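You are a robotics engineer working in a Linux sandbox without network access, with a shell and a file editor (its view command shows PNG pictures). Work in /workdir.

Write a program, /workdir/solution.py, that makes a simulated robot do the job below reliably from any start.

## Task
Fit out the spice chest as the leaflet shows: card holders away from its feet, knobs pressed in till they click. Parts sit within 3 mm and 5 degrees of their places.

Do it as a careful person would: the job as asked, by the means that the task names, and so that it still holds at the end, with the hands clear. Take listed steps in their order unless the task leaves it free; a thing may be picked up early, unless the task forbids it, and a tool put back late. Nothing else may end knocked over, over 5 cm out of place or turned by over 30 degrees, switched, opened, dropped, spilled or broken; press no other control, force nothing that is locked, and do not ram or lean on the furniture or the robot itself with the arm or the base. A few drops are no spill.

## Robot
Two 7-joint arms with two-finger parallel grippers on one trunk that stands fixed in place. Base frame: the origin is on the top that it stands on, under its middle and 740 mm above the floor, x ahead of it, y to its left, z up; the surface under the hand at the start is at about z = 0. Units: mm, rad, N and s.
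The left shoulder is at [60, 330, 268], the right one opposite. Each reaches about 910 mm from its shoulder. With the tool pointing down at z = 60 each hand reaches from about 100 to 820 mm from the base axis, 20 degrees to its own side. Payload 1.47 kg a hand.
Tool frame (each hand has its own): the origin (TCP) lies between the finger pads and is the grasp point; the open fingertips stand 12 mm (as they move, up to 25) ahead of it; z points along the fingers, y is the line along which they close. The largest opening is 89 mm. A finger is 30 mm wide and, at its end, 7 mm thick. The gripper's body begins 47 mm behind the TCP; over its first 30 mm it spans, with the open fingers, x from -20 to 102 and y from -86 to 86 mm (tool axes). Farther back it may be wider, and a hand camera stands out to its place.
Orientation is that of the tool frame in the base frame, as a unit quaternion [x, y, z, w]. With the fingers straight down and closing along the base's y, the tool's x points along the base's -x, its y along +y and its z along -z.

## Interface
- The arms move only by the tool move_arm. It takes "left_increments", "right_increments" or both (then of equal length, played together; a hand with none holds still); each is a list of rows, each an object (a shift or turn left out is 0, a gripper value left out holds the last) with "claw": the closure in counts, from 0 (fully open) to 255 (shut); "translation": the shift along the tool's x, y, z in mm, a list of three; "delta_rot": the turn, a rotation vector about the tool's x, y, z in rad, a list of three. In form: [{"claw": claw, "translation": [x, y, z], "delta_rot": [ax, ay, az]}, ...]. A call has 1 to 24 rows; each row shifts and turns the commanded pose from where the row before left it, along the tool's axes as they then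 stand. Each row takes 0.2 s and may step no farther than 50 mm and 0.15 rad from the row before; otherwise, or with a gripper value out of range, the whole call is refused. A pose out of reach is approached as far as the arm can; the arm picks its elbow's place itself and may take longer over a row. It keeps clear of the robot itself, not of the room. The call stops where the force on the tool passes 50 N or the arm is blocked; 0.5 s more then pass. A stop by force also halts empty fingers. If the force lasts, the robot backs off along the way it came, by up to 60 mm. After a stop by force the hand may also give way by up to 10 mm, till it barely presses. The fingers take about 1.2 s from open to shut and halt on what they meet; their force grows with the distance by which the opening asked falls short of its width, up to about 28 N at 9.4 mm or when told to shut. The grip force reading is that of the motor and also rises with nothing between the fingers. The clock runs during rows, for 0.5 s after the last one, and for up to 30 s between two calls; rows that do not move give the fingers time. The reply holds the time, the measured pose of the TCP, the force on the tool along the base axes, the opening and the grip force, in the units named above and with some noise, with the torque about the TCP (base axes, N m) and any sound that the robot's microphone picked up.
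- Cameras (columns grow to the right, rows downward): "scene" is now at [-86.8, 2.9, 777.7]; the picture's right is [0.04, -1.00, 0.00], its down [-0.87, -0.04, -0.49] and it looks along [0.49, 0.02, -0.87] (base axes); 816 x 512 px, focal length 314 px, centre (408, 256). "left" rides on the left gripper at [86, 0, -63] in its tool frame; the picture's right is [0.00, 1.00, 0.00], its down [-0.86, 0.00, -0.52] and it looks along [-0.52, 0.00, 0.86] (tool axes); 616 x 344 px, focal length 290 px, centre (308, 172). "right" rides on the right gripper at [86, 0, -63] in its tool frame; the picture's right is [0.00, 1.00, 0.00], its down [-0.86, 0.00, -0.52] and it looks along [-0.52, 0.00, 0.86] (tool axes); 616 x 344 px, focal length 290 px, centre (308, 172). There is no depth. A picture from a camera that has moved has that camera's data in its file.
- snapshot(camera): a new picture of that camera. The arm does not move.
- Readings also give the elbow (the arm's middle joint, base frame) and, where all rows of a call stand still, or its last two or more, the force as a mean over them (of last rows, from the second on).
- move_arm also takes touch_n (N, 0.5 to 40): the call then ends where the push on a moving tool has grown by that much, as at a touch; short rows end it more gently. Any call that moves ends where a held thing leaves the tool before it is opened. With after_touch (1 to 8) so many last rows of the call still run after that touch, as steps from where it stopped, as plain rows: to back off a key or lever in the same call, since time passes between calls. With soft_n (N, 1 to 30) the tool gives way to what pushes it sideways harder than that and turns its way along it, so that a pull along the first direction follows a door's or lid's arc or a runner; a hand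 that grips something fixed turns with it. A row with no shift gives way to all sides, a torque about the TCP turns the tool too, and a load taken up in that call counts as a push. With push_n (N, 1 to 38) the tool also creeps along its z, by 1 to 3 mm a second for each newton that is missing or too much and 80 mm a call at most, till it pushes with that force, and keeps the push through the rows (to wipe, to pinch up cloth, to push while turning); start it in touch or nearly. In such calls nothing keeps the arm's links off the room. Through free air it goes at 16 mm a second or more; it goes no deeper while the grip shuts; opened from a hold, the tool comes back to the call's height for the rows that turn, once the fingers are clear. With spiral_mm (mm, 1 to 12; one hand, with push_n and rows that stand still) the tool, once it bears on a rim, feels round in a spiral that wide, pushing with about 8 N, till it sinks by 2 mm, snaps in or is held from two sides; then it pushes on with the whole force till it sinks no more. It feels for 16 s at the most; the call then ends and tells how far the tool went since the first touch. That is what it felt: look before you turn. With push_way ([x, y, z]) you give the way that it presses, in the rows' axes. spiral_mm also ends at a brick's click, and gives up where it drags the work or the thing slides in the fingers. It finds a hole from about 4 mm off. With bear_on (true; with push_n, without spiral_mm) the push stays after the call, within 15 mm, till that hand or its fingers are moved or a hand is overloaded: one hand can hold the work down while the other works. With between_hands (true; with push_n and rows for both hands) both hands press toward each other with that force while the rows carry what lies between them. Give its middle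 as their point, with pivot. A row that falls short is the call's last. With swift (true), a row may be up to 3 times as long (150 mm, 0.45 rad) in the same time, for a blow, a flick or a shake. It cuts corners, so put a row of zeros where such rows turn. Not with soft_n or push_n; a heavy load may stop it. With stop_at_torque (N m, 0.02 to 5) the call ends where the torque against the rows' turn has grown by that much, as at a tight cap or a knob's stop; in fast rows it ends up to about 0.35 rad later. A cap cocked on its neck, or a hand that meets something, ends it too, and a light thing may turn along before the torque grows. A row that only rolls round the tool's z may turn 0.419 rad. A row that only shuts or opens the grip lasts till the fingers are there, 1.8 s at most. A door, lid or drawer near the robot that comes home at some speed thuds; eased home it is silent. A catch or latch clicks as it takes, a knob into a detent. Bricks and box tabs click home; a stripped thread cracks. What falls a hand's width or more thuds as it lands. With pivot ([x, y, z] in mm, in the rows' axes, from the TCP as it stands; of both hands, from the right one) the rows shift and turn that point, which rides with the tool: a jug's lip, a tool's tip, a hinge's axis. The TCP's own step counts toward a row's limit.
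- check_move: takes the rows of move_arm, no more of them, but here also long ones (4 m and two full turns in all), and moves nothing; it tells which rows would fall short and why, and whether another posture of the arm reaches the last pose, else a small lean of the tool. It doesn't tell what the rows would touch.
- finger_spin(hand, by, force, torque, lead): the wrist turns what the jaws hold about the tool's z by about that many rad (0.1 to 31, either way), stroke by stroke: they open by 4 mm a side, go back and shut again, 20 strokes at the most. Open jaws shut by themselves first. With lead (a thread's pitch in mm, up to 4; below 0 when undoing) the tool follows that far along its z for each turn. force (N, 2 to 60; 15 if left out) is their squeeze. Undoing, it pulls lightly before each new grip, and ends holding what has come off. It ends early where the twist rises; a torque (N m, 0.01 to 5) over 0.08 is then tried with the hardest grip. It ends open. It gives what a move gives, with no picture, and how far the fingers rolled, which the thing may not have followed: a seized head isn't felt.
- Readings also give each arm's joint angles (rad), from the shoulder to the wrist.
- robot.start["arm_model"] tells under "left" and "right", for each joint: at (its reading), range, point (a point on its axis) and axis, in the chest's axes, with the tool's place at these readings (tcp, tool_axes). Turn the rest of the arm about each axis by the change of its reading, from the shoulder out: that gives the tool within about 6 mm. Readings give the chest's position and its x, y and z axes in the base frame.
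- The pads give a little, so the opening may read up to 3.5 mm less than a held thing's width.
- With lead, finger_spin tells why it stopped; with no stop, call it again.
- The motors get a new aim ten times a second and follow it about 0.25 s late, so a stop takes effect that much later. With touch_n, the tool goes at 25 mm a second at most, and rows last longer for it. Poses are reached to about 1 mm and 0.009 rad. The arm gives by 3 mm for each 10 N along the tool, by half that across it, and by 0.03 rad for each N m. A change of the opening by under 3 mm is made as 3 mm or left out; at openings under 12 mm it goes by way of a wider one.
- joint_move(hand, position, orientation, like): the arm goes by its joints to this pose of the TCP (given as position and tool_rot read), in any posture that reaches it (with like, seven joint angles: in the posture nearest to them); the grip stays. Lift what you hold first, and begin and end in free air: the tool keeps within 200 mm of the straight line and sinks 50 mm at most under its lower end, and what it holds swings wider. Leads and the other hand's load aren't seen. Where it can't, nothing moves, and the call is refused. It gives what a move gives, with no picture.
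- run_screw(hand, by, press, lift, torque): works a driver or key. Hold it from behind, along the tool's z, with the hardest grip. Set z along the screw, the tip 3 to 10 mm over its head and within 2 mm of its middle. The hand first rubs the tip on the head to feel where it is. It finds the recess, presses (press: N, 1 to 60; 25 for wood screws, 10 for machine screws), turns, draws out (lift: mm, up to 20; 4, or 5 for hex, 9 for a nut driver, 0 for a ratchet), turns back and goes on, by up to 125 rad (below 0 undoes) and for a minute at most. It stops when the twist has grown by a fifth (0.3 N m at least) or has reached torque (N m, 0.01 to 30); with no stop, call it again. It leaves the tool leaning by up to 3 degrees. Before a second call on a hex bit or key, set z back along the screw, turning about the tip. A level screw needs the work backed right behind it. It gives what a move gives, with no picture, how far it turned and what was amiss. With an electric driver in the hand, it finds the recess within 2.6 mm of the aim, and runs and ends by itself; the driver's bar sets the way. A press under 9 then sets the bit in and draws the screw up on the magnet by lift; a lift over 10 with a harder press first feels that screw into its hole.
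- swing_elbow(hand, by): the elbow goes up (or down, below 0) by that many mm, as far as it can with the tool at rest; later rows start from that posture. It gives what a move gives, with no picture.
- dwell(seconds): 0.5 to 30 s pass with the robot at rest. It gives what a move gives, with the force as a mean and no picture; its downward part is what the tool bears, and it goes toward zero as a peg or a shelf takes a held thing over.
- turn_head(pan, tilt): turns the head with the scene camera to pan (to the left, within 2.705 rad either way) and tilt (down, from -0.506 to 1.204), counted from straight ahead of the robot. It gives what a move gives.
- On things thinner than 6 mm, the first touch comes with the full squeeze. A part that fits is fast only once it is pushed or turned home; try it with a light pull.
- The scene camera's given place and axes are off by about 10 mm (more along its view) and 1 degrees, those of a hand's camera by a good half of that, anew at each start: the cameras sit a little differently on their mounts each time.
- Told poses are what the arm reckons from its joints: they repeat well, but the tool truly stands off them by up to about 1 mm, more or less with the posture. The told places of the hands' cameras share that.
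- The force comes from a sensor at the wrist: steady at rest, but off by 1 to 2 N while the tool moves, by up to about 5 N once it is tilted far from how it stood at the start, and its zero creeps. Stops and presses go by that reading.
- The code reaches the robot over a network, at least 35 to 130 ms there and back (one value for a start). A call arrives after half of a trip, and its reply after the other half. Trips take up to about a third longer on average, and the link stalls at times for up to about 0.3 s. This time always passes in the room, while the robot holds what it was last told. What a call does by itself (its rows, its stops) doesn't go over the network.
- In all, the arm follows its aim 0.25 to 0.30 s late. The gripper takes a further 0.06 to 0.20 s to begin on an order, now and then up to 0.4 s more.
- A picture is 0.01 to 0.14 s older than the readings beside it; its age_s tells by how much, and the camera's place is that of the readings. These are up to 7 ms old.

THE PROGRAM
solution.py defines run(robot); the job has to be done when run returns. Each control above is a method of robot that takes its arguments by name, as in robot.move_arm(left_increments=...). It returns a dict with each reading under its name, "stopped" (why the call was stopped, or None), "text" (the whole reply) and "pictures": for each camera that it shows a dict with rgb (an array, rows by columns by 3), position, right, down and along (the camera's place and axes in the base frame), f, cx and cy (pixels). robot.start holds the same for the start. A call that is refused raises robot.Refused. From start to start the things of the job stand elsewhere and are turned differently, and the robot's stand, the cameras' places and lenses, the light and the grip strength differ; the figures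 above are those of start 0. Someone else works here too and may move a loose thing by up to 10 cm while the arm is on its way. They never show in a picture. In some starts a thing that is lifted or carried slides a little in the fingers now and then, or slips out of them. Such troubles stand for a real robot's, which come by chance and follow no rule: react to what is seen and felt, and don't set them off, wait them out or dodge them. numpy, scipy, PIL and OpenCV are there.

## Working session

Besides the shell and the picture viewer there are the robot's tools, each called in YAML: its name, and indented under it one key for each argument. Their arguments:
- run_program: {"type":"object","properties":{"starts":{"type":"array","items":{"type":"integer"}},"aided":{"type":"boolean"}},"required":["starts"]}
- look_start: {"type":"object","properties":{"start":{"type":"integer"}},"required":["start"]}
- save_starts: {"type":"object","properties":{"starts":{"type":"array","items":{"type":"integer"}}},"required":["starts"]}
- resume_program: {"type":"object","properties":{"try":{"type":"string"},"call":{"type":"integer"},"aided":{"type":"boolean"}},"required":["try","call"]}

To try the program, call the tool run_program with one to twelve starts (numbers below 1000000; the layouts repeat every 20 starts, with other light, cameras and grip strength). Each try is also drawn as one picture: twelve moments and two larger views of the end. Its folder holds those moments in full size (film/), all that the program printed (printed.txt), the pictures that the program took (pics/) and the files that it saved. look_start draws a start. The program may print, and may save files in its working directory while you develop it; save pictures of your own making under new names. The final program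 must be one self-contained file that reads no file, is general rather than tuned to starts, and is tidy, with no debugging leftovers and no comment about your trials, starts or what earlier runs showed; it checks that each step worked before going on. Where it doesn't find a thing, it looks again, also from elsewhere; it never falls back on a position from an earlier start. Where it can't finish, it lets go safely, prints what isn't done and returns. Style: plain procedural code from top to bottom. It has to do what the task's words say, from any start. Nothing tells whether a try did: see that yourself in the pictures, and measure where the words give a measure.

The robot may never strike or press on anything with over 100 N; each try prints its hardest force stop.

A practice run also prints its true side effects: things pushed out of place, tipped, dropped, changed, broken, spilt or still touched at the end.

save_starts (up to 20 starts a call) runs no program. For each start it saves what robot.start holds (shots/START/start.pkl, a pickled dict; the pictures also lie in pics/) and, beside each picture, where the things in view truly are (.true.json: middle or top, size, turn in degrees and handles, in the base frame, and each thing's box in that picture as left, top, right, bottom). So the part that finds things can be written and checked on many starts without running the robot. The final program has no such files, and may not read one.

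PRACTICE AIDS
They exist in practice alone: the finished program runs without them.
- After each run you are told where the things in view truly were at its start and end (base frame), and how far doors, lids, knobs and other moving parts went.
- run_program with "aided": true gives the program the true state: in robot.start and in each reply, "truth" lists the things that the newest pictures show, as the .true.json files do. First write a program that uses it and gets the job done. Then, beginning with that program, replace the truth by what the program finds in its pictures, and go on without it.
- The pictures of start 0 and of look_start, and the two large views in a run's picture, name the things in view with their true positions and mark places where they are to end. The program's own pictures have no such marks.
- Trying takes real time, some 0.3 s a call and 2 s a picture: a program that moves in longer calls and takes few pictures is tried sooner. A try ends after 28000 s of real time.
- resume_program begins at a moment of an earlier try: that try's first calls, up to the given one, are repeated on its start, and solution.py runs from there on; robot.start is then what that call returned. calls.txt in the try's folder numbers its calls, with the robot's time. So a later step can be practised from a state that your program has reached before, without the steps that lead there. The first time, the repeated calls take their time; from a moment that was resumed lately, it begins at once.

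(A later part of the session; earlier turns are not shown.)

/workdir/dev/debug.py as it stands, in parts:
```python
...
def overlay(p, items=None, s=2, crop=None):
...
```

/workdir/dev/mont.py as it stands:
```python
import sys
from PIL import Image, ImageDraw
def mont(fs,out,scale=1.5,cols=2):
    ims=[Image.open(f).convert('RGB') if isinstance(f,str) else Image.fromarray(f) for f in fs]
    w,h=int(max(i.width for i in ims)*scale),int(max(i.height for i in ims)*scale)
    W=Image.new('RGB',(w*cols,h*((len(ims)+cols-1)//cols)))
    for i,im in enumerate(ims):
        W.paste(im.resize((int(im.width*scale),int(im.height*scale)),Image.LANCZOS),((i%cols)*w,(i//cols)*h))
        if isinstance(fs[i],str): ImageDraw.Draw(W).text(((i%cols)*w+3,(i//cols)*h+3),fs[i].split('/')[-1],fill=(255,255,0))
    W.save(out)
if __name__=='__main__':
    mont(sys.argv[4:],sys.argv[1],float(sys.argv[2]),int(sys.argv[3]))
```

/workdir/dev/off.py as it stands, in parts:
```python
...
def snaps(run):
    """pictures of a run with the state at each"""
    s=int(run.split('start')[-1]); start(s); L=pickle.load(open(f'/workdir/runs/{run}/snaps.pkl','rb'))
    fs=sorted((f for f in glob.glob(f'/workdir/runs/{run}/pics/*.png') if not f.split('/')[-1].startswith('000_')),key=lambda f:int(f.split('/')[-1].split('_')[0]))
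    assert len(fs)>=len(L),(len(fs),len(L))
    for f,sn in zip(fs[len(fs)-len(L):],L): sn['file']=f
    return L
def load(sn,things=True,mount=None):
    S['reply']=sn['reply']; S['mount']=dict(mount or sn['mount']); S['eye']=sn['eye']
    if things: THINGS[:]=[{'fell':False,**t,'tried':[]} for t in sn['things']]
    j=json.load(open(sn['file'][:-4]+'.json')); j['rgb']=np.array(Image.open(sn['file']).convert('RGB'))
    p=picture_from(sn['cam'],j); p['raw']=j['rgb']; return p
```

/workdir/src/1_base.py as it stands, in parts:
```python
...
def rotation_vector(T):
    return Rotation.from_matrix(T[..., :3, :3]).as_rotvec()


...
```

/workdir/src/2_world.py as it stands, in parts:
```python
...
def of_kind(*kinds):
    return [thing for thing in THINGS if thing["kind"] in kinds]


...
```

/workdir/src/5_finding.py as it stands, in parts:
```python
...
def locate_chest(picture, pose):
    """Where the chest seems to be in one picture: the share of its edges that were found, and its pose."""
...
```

```bash
cd /workdir
cat runs/026_start26/log.txt; echo; head -70 runs/026_start30/log.txt; cat dev/v.py
```

```text
   8.5 fixture chest 0.65 0.74 (array([230.81, 295.75,  -0.  ]), np.float64(89.3))
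  10.7 fixture chest 0.60 0.69 (array([221.89, 290.83,  -0.  ]), np.float64(85.1))
  13.5 fixture chest 0.65 0.77 (array([236.94, 299.19,  -0.  ]), np.float64(89.2))
  15.8 fixture chest 0.64 0.79 (array([236.45, 298.4 ,  -0.  ]), np.float64(89.5))
  15.8 STOPPED no chest in sight

  10.8 fixture chest 0.81 1.00 (array([411.52,  29.73,  -0.  ]), np.float64(-0.9))
  10.8 fixture back board 0.53 0.57 (array([368.84, 440.37,  -0.  ]), np.float64(-1.0))
  10.8 fixture leaflet 0.66 0.96 (array([382.29, 219.22,  -0.  ]), np.float64(-1.3))
  10.8 fixture rack 0.73 0.94 (array([151.56,  76.46,  -0.  ]), np.float64(-0.6))
  10.8 fixture block 0.87 1.00 (array([688.72, 181.57,  -0.  ]), np.float64(-1.0))
  17.5    chest view left [0.66 0.56]
  23.3    chest view left [0.56 0.54]
  32.3    chest view left [0.58 0.51]
  37.9    chest view left [0.57 0.5 ]
  43.7    chest view left [0.67 0.49]
  50.1    chest view left [0.62 0.51]
  56.3    chest view left [0.76 0.54]
  56.3 camera left [ 3.07 -0.73  2.45  0.24  0.38  0.12] chest [-10.43   3.24   0.    -0.    -0.     0.64] share 0.56
  68.1    chest view right [0.92]
  72.4    chest view right [0.89]
  75.7    chest view right [0.89]
  83.5    chest view right [0.79]
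  83.5 camera right [-2.94 -3.6  -9.35  0.27  0.14 -0.7 ] chest [-1.    3.62 -0.   -0.    0.    0.24] share 0.89
  90.4 camera scene [ -8.93   5.79 -20.86  -0.37   0.27  -2.05] chest [ 0.   -0.   -0.    0.    0.    0.01] share 0.82
  90.4 fixture back board 0.56 0.60 (array([372.76, 456.33,  -0.  ]), np.float64(0.2))
  90.4 fixture leaflet 0.67 0.92 (array([377.32, 233.56,  -0.  ]), np.float64(-0.4))
  90.4 fixture rack 0.79 0.89 (array([134.5 ,  80.31,   0.  ]), np.float64(-0.5))
  90.4 fixture block 0.88 1.00 (array([675.77, 194.56,   0.  ]), np.float64(0.1))
 106.6 rack [0.49 0.8  0.75 0.53 0.8  0.76 0.76 0.61 0.61]
 111.9    part? deep drawer 0.83 [687.5  -91.88  37.  ] [689.43 -84.82  74.  ] [-0. -0.  1.]
 111.9    part? deep drawer 0.76 [788.75 -58.12  37.  ] [791.16 -51.04  74.  ] [-0.  0.  1.]
 111.9    part? deep drawer 0.85 [ 507.5  -136.88   37.  ] [ 497.39 -135.34   74.  ] [0. 0. 1.]
 111.9    part? shallow drawer 0.71 [811.25  93.75  37.  ] [816.49  95.26  74.  ] [-0.  0.  1.]
 111.9    part? shallow drawer 0.81 [721.25 105.    37.  ] [726.21 101.18  74.  ] [-0. -0.  1.]
 111.9    part? shallow drawer 0.82 [771.88 313.12  37.  ] [767.48 319.91  74.  ] [ 0. -0.  1.]
 111.9 PLAN long divider right True 1.19 [135.08 144.19  80.  ] [-0.  0.  1.] -> [400.09  47.59  80.  ] [ 0. -0.  1.] lean 15 width 6.00
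 122.9    before grip long divider 0.76 0.82 [-0.06  0.59  0.08] 0.54
 128.2    gripped 6.10 [0.27 0.06 0.28]
 132.8    chest 0.87 [ 0.04 -0.06 -0.02] [ 0.03  0.03 -0.07]
 135.4    chest 0.46 [-2.14 -1.1  -1.93] [ 0.1   0.02 -0.01]
 138.7    held long divider 0.67 0.55 [ 0.91 -0.6  -4.01] [ 0.44  0.34 -0.12]
 138.7    room 28.81 short 0.00
 142.4    peck 0 at 74.81 [ 1.   1.  -0.4] True
 144.8    peck 1 at 77.41 [ 0.2 -0.1  1.6] True
 147.7    peck 2 at 76.61 [0.3 0.5 0.5] True
 150.9    peck 3 at 73.61 [ 1.1  1.3 -0.6] True
 153.3    peck 4 at 76.91 [0.3 0.5 1. ] True
 155.7    peck 5 at 77.11 [ 0.2  0.7 -0.1] True
 158.7    peck 6 at 75.91 [ 0.4  0.  -0.1] True
 161.9    peck 7 at 76.41 [-0.5  0.4  0.6] True
 171.5    peck 8 at 2.51 [-1.1 -0.3  1. ] True
 174.1    peck 9 at 2.51 [0.6 0.3 0.3] True
 175.5    chest 0.78 [-0.92 -1.15  0.11] [ 0.03 -0.01  0.03]
 178.3    chest 0.48 [-3.17 -0.77 -2.23] [-0.05  0.01 -0.08]
 180.9    held long divider 0.71 0.51 [ 5.48 -0.09 -6.75] [ 0.41 -0.14  0.05]
 180.9    room 28.12 short 0.00
 183.6    peck 0 at 77.75 [0.6 0.2 0.7] True
 186.1    peck 1 at 79.25 [ 0.3 -0.1  0.9] True
 188.7    peck 2 at 79.15 [ 0.5 -0.3  0.6] True
 191.3    peck 3 at 79.15 [ 0.4 -0.1  0.5] True
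 193.8    peck 4 at 79.15 [0.4 0.  0.6] True
 196.7    peck 5 at 78.95 [ 0.4 -0.2  1.1] True
 199.5    peck 6 at 78.95 [ 0.2 -0.1  1.1] True
 202.4    peck 7 at 78.95 [ 0.2 -0.2  1.1] True
 205.2    peck 8 at 78.95 [0.2 0.  1. ] True
 208.0    peck 9 at 78.85 [ 0.2 -0.1  1. ] True
 208.9    chest 0.79 [-0.91 -1.07  0.02] [ 0.07 -0.01 -0.02]
 211.7    chest 0.43 [-0.44  3.05  1.92] [0.02 0.06 0.21]
 214.2    held long divider 0.76 0.65 [ 2.93 -0.05 -3.08] [ 0.44  0.33 -0.11]
 214.2    room 30.36 short 0.00
 217.2    peck 0 at 75.54 [0.2 0.1 1.1] True
 220.2    peck 1 at 75.24 [ 0.  -0.3  0.4] True
 222.9    peck 2 at 75.94 [ 0.2 -0.2  1.3] True
 225.8    peck 3 at 74.74 [ 0.1 -0.4  1.3] True
 228.5    peck 4 at 75.64 [0.4 0.  0.7] True
# v.py run idx... : overlays of the state after each picture
exec(open('/workdir/dev/off.py').read())
L=snaps(sys.argv[1]); ims=[]
if len(sys.argv)<3: print([(i,s['cam'][0],round(s['reply']['clock'])) for i,s in enumerate(L)]); sys.exit()
for a in sys.argv[2:]:
    raw=a.endswith('r'); i=int(a.rstrip('r')); p=load(L[i]); 
    for t in THINGS:
        if t['hand'] and not raw: measure_held([p],t)
    ims.append(overlay(p,[] if raw else [t for t in THINGS if t['kind'] not in('leaflet','back board','clutter')],1.5 if p['camera']!='scene' else 1.13))
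mont(ims,'/workdir/pics/a.png',1,2)
```

```bash
cd /workdir && python3 dev/v.py 026_start30; python3 dev/v.py 026_start30 1r 2r 3r 4r 7r 8r; ls runs/026_start30/pics | head -30
```

```text
[(0, 's', 11), (1, 'l', 18), (2, 'l', 23), (3, 'l', 32), (4, 'l', 38), (5, 'l', 44), (6, 'l', 50), (7, 'l', 56), (8, 'r', 68), (9, 'r', 72), (10, 'r', 76), (11, 'r', 84), (12, 's', 90), (13, 'l', 98), (14, 'r', 107), (15, 's', 112), (16, 'r', 123), (17, 'r', 133), (18, 'l', 135), (19, 'r', 176), (20, 'l', 178), (21, 'r', 209), (22, 'l', 212), (23, 'r', 244), (24, 'l', 246), (25, 'r', 277), (26, 'l', 280), (27, 's', 337), (28, 'r', 342), (29, 'r', 351), (30, 'r', 360), (31, 'l', 362), (32, 'r', 400), (33, 'l', 402), (34, 'r', 433), (35, 'l', 436), (36, 'r', 466), (37, 'l', 469), (38, 'r', 499), (39, 'l', 502), (40, 's', 574), (41, 'r', 580), (42, 'r', 585), (43, 's', 599), (44, 'r', 605), (45, 'r', 609), (46, 's', 622), (47, 'r', 628), (48, 'r', 632), (49, 's', 646), (50, 'r', 654), (51, 'r', 658), (52, 's', 671), (53, 'r', 677), (54, 'r', 681), (55, 's', 694), (56, 'r', 700), (57, 'r', 704), (58, 's', 717), (59, 'r', 722), (60, 'r', 727), (61, 's', 739), (62, 'r', 746), (63, 'r', 751), (64, 's', 765), (65, 'r', 770), (66, 'r', 774), (67, 's', 786), (68, 'r', 791), (69, 'r', 795), (70, 's', 807), (71, 'r', 813), (72, 'r', 818), (73, 's', 830), (74, 'r', 835), (75, 'r', 840)]
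000_left.json
000_left.png
000_right.json
000_right.png
000_scene.json
000_scene.png
007_scene.json
007_scene.png
011_left.json
011_left.png
014_left.json
014_left.png
018_left.json
018_left.png
021_left.json
021_left.png
024_left.json
024_left.png
027_left.json
027_left.png
031_left.json
031_left.png
038_right.json
038_right.png
040_right.json
040_right.png
043_right.json
043_right.png
047_right.json
047_right.png
```

View /workdir/pics/a.png

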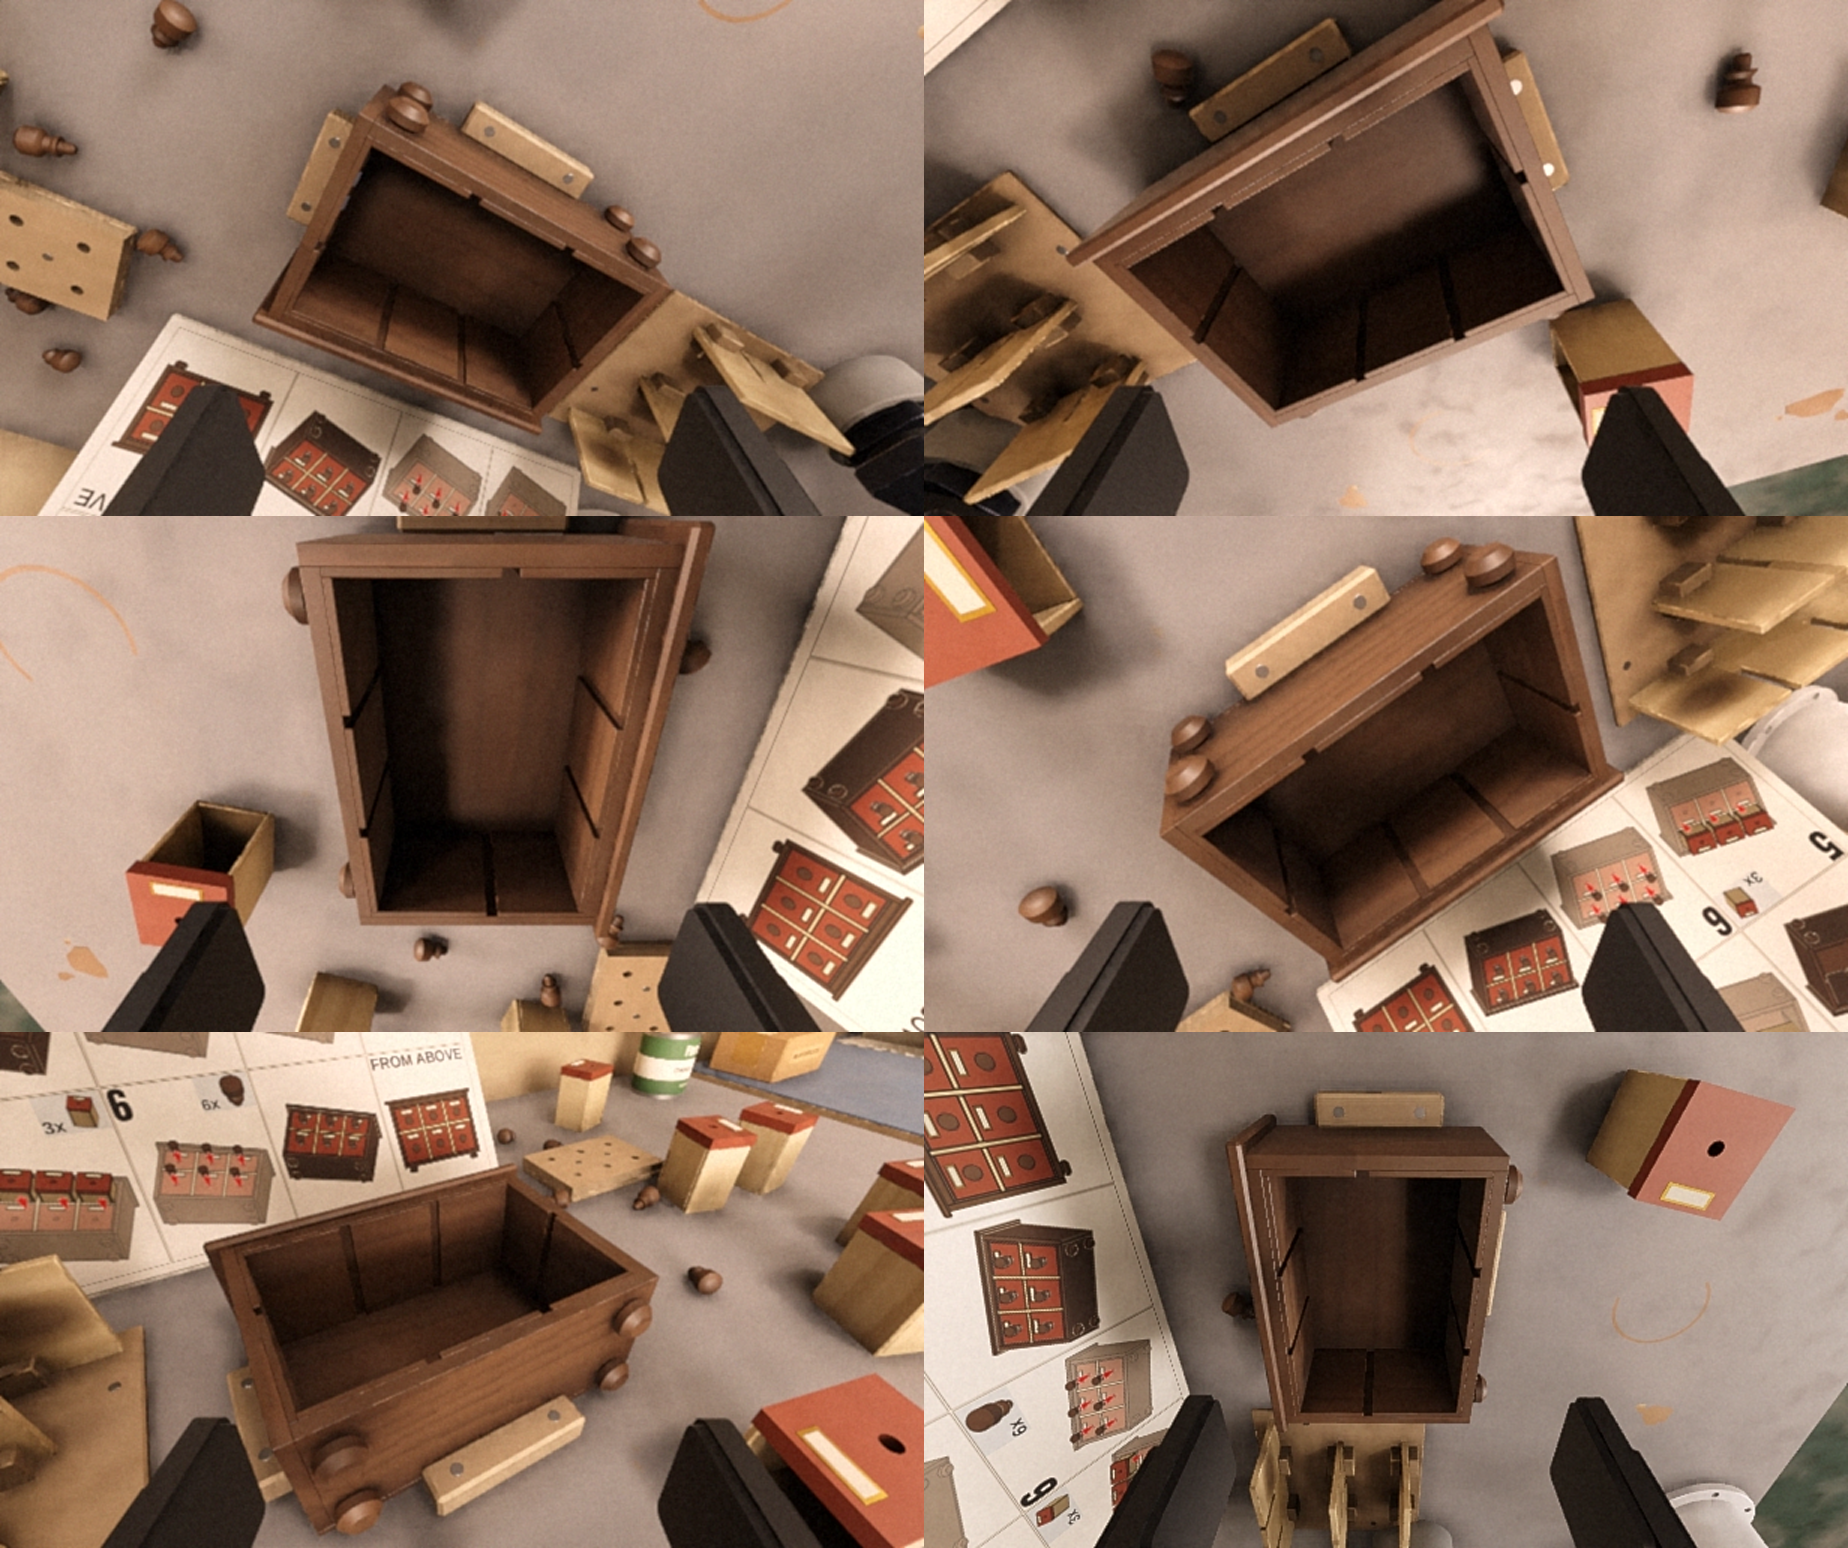

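```bash
cd /workdir && cat runs/026_start30/pics/011_left.json; echo; cat runs/026_start30/pics/038_right.json; echo; cat > /tmp/c1.py <<'EOF'
exec(open('/workdir/dev/off.py').read())
L=snaps('026_start30'); ims=[]
for i in (1,2,3,4):
    p=load(L[i]); ch=of_kind('chest')[0]
    sh,pose=locate_chest(p,ch['pose']); print(sh,pose[:3,3],np.degrees(rotation_vector(pose)))
    ims.append(overlay(p,[('chest',pose)],1.5))
mont(ims,'/workdir/pics/a.png',1,2)
EOF
python3 /tmp/c1.py
```

```text
{"position": [484.6, -97.1, 299.5], "right": [-0.8641, -0.5033, 0.0014], "down": [-0.4293, 0.7387, 0.5196], "along": [-0.2626, 0.4484, -0.8544], "f": 290.0, "cx": 308.0, "cy": 172.0, "age_s": 0.032}
{"position": [546.2, 32.9, 299.6], "right": [-0.0, -1.0, -0.0004], "down": [-0.8562, -0.0002, 0.5167], "along": [-0.5166, 0.0003, -0.8562], "f": 290.0, "cx": 308.0, "cy": 172.0, "age_s": 0.037}
0.6583184257602862 [404.65  37.19   1.71] [-0.53  0.09 -0.24]
0.5555555555555556 [396.84  40.8   -0.11] [ 1.43 -0.37  0.05]
0.575809199318569 [395.62  32.49   3.8 ] [-0.6   0.14 -0.16]
0.5698529411764706 [406.75  40.57   6.23] [-0.62 -0.79 -1.25]
```

View /workdir/pics/a.png

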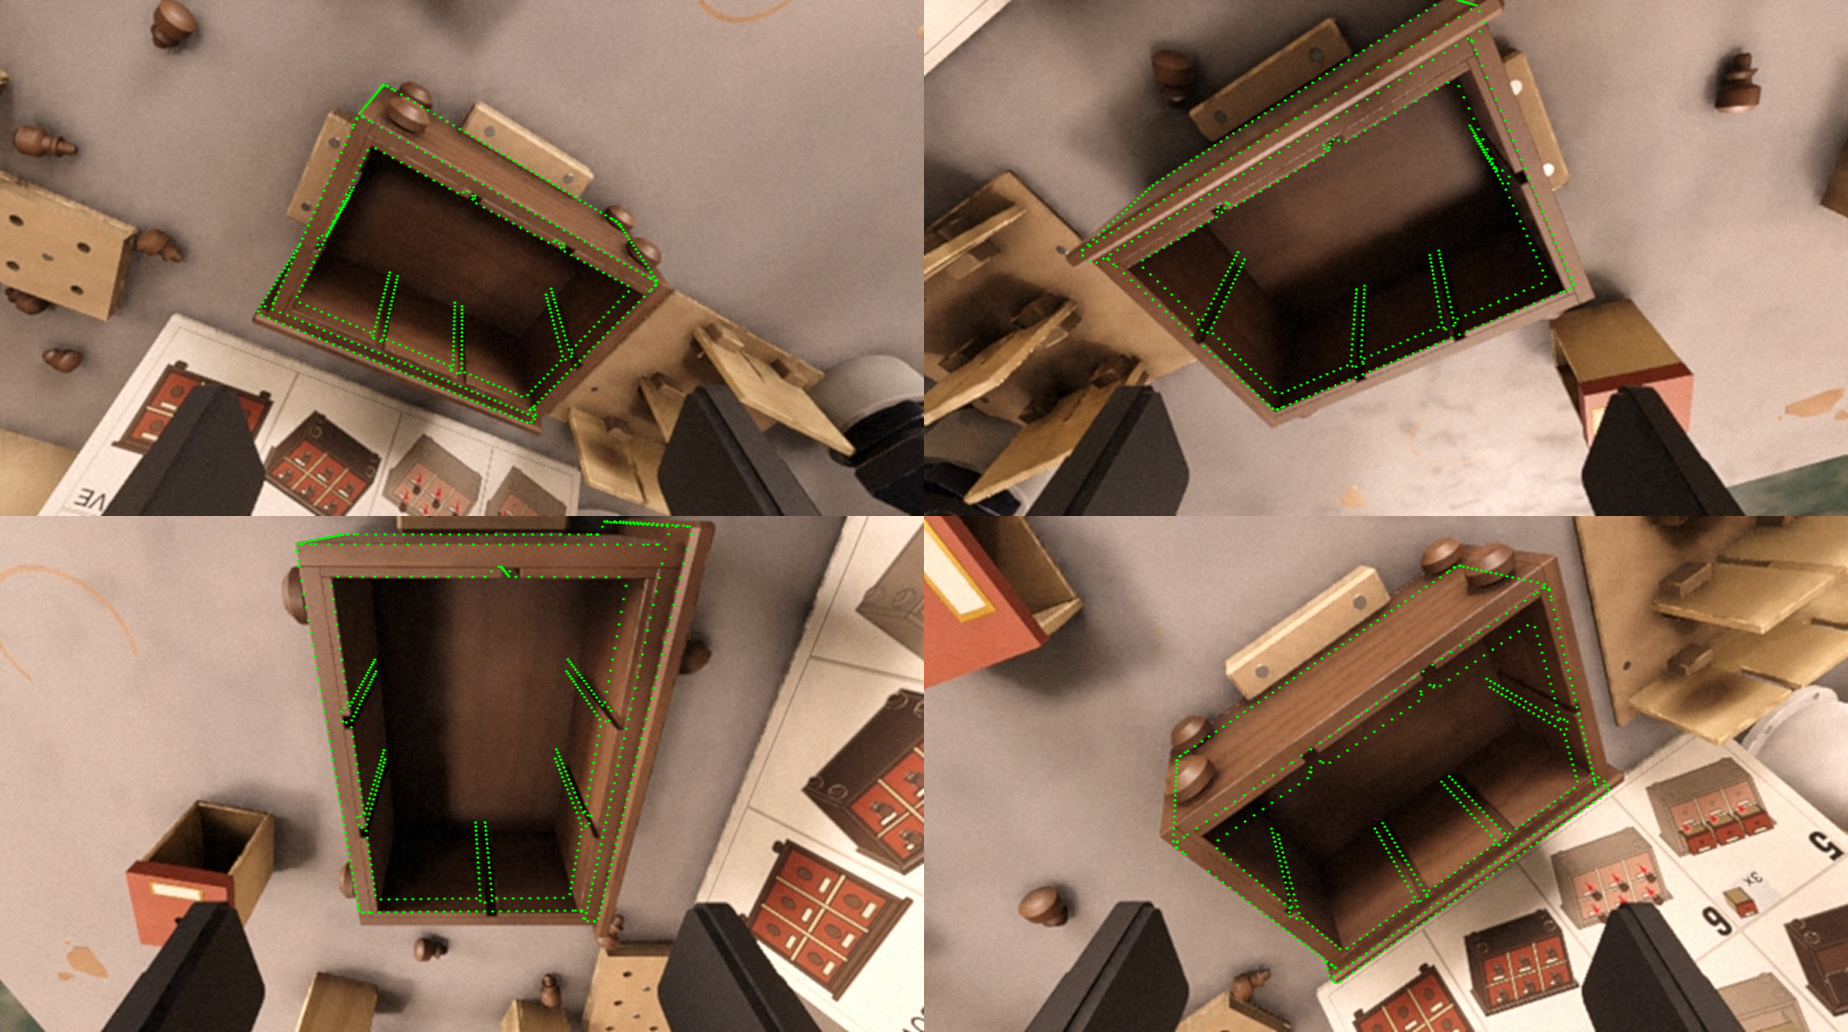

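```bash
cd /workdir && grep -h " camera " runs/02[3-6]_*/log.txt | sed 's/chest.*share/share/' | awk '{$1="";print}' | sort -u | sort -k2,2 | head -120; grep -h "fixture chest" runs/02[3-6]_*/log.txt | awk '{print $4}' | sort -u | tr '\n' ' '
```

```text
 camera left [ -1.24 0.44 -13.78 0.36 -0.99 -1.25] share 0.79
 camera left [ -3.17 0.16 -11.27 -0.72 0.25 0.41] share 0.89
 camera left [ -3.45 0.29 -11.29 -0.6 0.44 0.37] share 0.89
 camera left [ 0.07 2.97 4.48 -0.31 -0.11 0.46] share 0.86
 camera left [ 0.15 2.96 4.48 -0.31 -0.17 0.45] share 0.87
 camera left [ 0.57 -1.04 -9.94 -0.69 -0.2 0.3 ] share 0.88
 camera left [ 0.75 -0.09 8.6 0.73 -0.04 0.43] share 0.87
 camera left [ 0.91 5.71 -3.45 1.25 0.28 1.36] share 0.82
 camera left [ 1.08 -0.17 8.62 0.65 -0.3 0.49] share 0.87
 camera left [ 1.24 5.85 -3.53 1.38 0.01 1.39] share 0.81
 camera left [ 1.53 0.24 1.64 -0.51 -0.32 -0.61] share 0.87
 camera left [ 2.41 -4.72 4.05 1.2 0.35 0.91] share 0.82
 camera left [ 2.59 -0.69 1.79 1.06 -0.34 -0.72] share 0.89
 camera left [ 3.07 -0.73 2.45 0.24 0.38 0.12] share 0.56
 camera left [ 3.65 1.58 -2.62 0.38 -0.3 -0.19] share 0.84
 camera left [ 5.38 9.63 -9.82 0.11 1.2 -0.29] share 0.78
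 camera left [ 5.63 9.59 -9.79 0.05 1.04 -0.26] share 0.77
 camera left [ 6.2 -3.96 -12.45 0.65 0.79 -0.11] share 0.85
 camera left [ 6.37 -3.98 -12.44 0.64 0.67 -0.09] share 0.84
 camera left [ 8.64 9.11 14.1 -0.38 0.43 0.13] share 0.90
 camera left [-0.3 -0.33 1.94 0.34 -0.12 0.1 ] share 0.87
 camera left [-1.4 -1.83 2.94 -1.09 -0.74 -0.29] share 0.85
 camera left [-1.46 -1.78 2.92 -1.03 -0.71 -0.32] share 0.85
 camera left [-1.58 0.48 6.46 0.26 -1.32 0.73] share 0.86
 camera left [-2.64 -1.37 -1.14 0.61 0.29 -0.35] share 0.86
 camera left [-2.73 5.28 -5.85 1.01 -0.3 0.74] share 0.90
 camera left [-4.48 -3.8 1.31 0.4 -0.47 -1.08] share 0.86
 camera left [-5.69 -0.58 16.86 0.08 -0.22 0.76] share 0.81
 camera left [-5.72 3.07 11.31 0.15 0.66 -1.04] share 0.87
 camera left [-6.1 -1.5 1.04 -0.07 0.58 -0.12] share 0.84
 camera left [-6.93 -2.03 -5.71 1.17 -1.08 -0.05] share 0.88
 camera left [-6.99 -1.94 -5.73 1.25 -1.03 -0.07] share 0.88
 camera left [-7.17 -4.43 7.11 -0.51 -0.83 0.8 ] share 0.89
 camera left [-7.19 2.48 -1.15 -0.72 0.95 0.27] share 0.88
 camera right [ 0.53 -3.34 1.19 0.38 0.81 -0.73] share 0.86
 camera right [ 0.53 -3.36 1.19 0.36 0.83 -0.72] share 0.87
 camera right [ 0.94 0.62 2.94 0.43 -0.32 -0.08] share 0.88
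 camera right [ 0.96 0.62 2.96 0.42 -0.34 -0.09] share 0.89
 camera right [ 1.16 -0.66 -16.11 0.02 0.32 0.58] share 0.87
 camera right [ 2.09 -4.08 2.09 -0.86 0.91 -0.49] share 0.86
 camera right [ 2.27 6.35 -1.49 -0.27 -0.63 0.36] share 0.88
 camera right [ 2.28 -4.09 2.06 -0.88 0.79 -0.42] share 0.87
 camera right [ 2.69 -3.92 -11.23 -0.25 0.64 1.07] share 0.84
 camera right [ 2.69 2.57 -1.21 0.16 0.87 -0.06] share 0.86
 camera right [ 2.7 -3.81 -11.25 -0.14 0.63 1.05] share 0.85
 camera right [ 4.12 0.52 5.36 0.4 -0.86 0.42] share 0.86
 camera right [ 4.13 0.64 5.3 0.53 -0.88 0.42] share 0.86
 camera right [ 6.45 -3.74 7.19 0.56 -0.55 0.66] share 0.87
 camera right [ 7.62 1.54 -1.05 -0.75 0.35 0.22] share 0.81
 camera right [-0.55 2.77 9.05 -0.17 -0.13 -0.19] share 0.91
 camera right [-2.12 1.85 3.61 -0.38 0.01 -0.56] share 0.87
 camera right [-2.24 6.73 -7.6 0.33 0.01 -0.85] share 0.90
 camera right [-2.27 6.67 -7.57 0.28 0.02 -0.85] share 0.89
 camera right [-2.62 -5.08 3.46 1.48 -0.74 -0.48] share 0.84
 camera right [-2.76 -4.66 4.9 -0.53 0.86 0.84] share 0.88
 camera right [-2.94 -3.6 -9.35 0.27 0.14 -0.7 ] share 0.89
 camera right [-3.31 1.2 -5.52 -0.13 -0.13 -0.75] share 0.83
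 camera right [-3.63 -3.11 4.18 0.84 0.16 0.22] share 0.84
 camera right [-4.39 -1.14 8.91 0.61 0.36 0.16] share 0.87
 camera right [-4.39 -1.15 8.89 0.61 0.36 0.16] share 0.87
 camera right [-4.57 4.66 -2.83 0.78 -0. -0.01] share 0.88
 camera right [-4.64 6.14 -3.58 -0.77 1.24 -0.9 ] share 0.90
 camera right [-4.88 -7. -1.21 0.72 -0.17 -0.03] share 0.88
 camera right [-5.45 3.12 -5.46 0.41 -0.36 1. ] share 0.82
 camera right [-5.47 3.21 -5.52 0.5 -0.33 1. ] share 0.82
 camera right [-5.95 4.44 -1.16 0.27 0.11 0.22] share 0.81
 camera right [-7.04 -1.56 -2.17 0.59 -0.17 0.71] share 0.91
 camera right [1.33 4.27 1.67 0.55 0.63 0.29] share 0.89
 camera scene [ -0.43 3.83 -10.47 0.42 0.9 0. ] share 0.84
 camera scene [ -0.89 -3.13 -26.3 0.23 1.16 -1.4 ] share 0.80
 camera scene [ -1.05 9.62 -10.69 -1.56 2.18 -1.62] share 0.82
 camera scene [ -1.74 -2.25 -24.9 -1.41 0.93 -0.65] share 0.79
 camera scene [ -6.66 2.46 -11.43 -0.39 -0.37 0.69] share 0.85
 camera scene [ -6.86 -4.5 -13.26 1.67 1.85 0.89] share 0.71
 camera scene [ -7.75 -5.25 -10.63 -1.27 -0.41 -0. ] share 0.78
 camera scene [ -8.93 5.79 -20.86 -0.37 0.27 -2.05] share 0.82
 camera scene [ -9.87 3.24 -20.53 -1.1 -1.09 -1.2 ] share 0.80
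 camera scene [ -9.94 3.05 -20.6 -1.12 -1.08 -1.15] share 0.80
 camera scene [ 0.04 -0.46 -7.36 0.03 0.08 -0.86] share 0.76
 camera scene [ 0.29 -7.44 -20.16 -0.05 -1.27 0.36] share 0.84
 camera scene [ 0.35 -6.1 -19.82 0.1 -1.26 0.45] share 0.85
 camera scene [ 0.51 5.38 -7.12 -0.81 2.23 1.17] share 0.75
 camera scene [ 0.97 0.04 -2.01 0.12 0.3 0.26] share 0.81
 camera scene [ 1.39 -13.93 17.48 0.45 -0.18 -1.66] share 0.80
 camera scene [ 6.75 -2.84 -22.15 -0.34 3.7 -0.59] share 0.82
 camera scene [ 7.46 -5.56 -23.56 -0.64 3.63 -0.37] share 0.80
 camera scene [-1.28 6.69 -7.62 -0.71 2.41 1.45] share 0.76
 camera scene [-1.61 -0.9 -7.27 0.63 0.93 0.26] share 0.75
 camera scene [-1.7 -6.24 2.75 1.02 -0.04 -0.67] share 0.77
 camera scene [-1.95 -1.65 -7.4 0.52 0.97 0.31] share 0.75
 camera scene [-10.11 0.7 -11.83 0.07 0.47 -1.05] share 0.77
 camera scene [-10.35 -9.7 -18.66 -1.54 1.98 -2.54] share 0.70
 camera scene [-10.85 7.62 -3.5 -1.04 2.55 -0.44] share 0.76
 camera scene [-10.92 -0.53 -7.21 -1.41 -0.95 -0.67] share 0.76
 camera scene [-14.03 1.63 -12.12 0.46 0.55 0.31] share 0.78
 camera scene [-14.49 1.68 -11.97 0.45 0.59 0.4 ] share 0.78
 camera scene [-3.41 7.67 -3.32 0.25 -0.65 0.34] share 0.82
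 camera scene [-3.5 -4.21 -7.81 1.25 -1.54 -0.15] share 0.73
 camera scene [-3.74 -9.62 -2.92 -0.81 -1.03 1.08] share 0.78
 camera scene [-4.91 -8.35 -2.13 0.58 0.39 1.27] share 0.75
 camera scene [-6.56 -8.64 -2.35 -0.68 -0.69 1.04] share 0.77
 camera scene [-7.75 -5.75 -9.83 -1.33 -0.43 -0.1 ] share 0.78
 STOPPED the left hand's camera does not show the chest
0.60 0.64 0.65 0.70 0.71 0.72 0.74 0.75 0.76 0.77 0.78 0.79 0.81 0.82 0.84 0.85 
```

```bash
cd /workdir && python3 dev/v.py 026_start26 0r 1r 2r 3r;  grep -h "chest view" runs/02[3-6]_*/log.txt | awk '{$1="";print}' | sort -u | tr -d '[]' | awk '{m=$4; if($5>m)m=$5; printf "%.2f\n", m}' | sort | uniq -c | tr '\n' ';'
```

```text
      2 0.47;      2 0.50;      2 0.52;      1 0.55;      3 0.56;      4 0.57;      4 0.58;      1 0.59;      2 0.60;      3 0.62;      1 0.63;      1 0.65;      2 0.66;      1 0.67;      1 0.70;      2 0.71;      2 0.73;      1 0.74;      2 0.75;      2 0.76;      2 0.77;      8 0.78;      6 0.79;     12 0.80;      9 0.81;      9 0.82;     13 0.83;      6 0.84;      4 0.85;      4 0.86;      8 0.87;     11 0.88;     10 0.89;      8 0.90;      7 0.91;      3 0.92;      3 0.93;      2 0.94;      2 0.95;      1 0.96;      1 0.99;
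```

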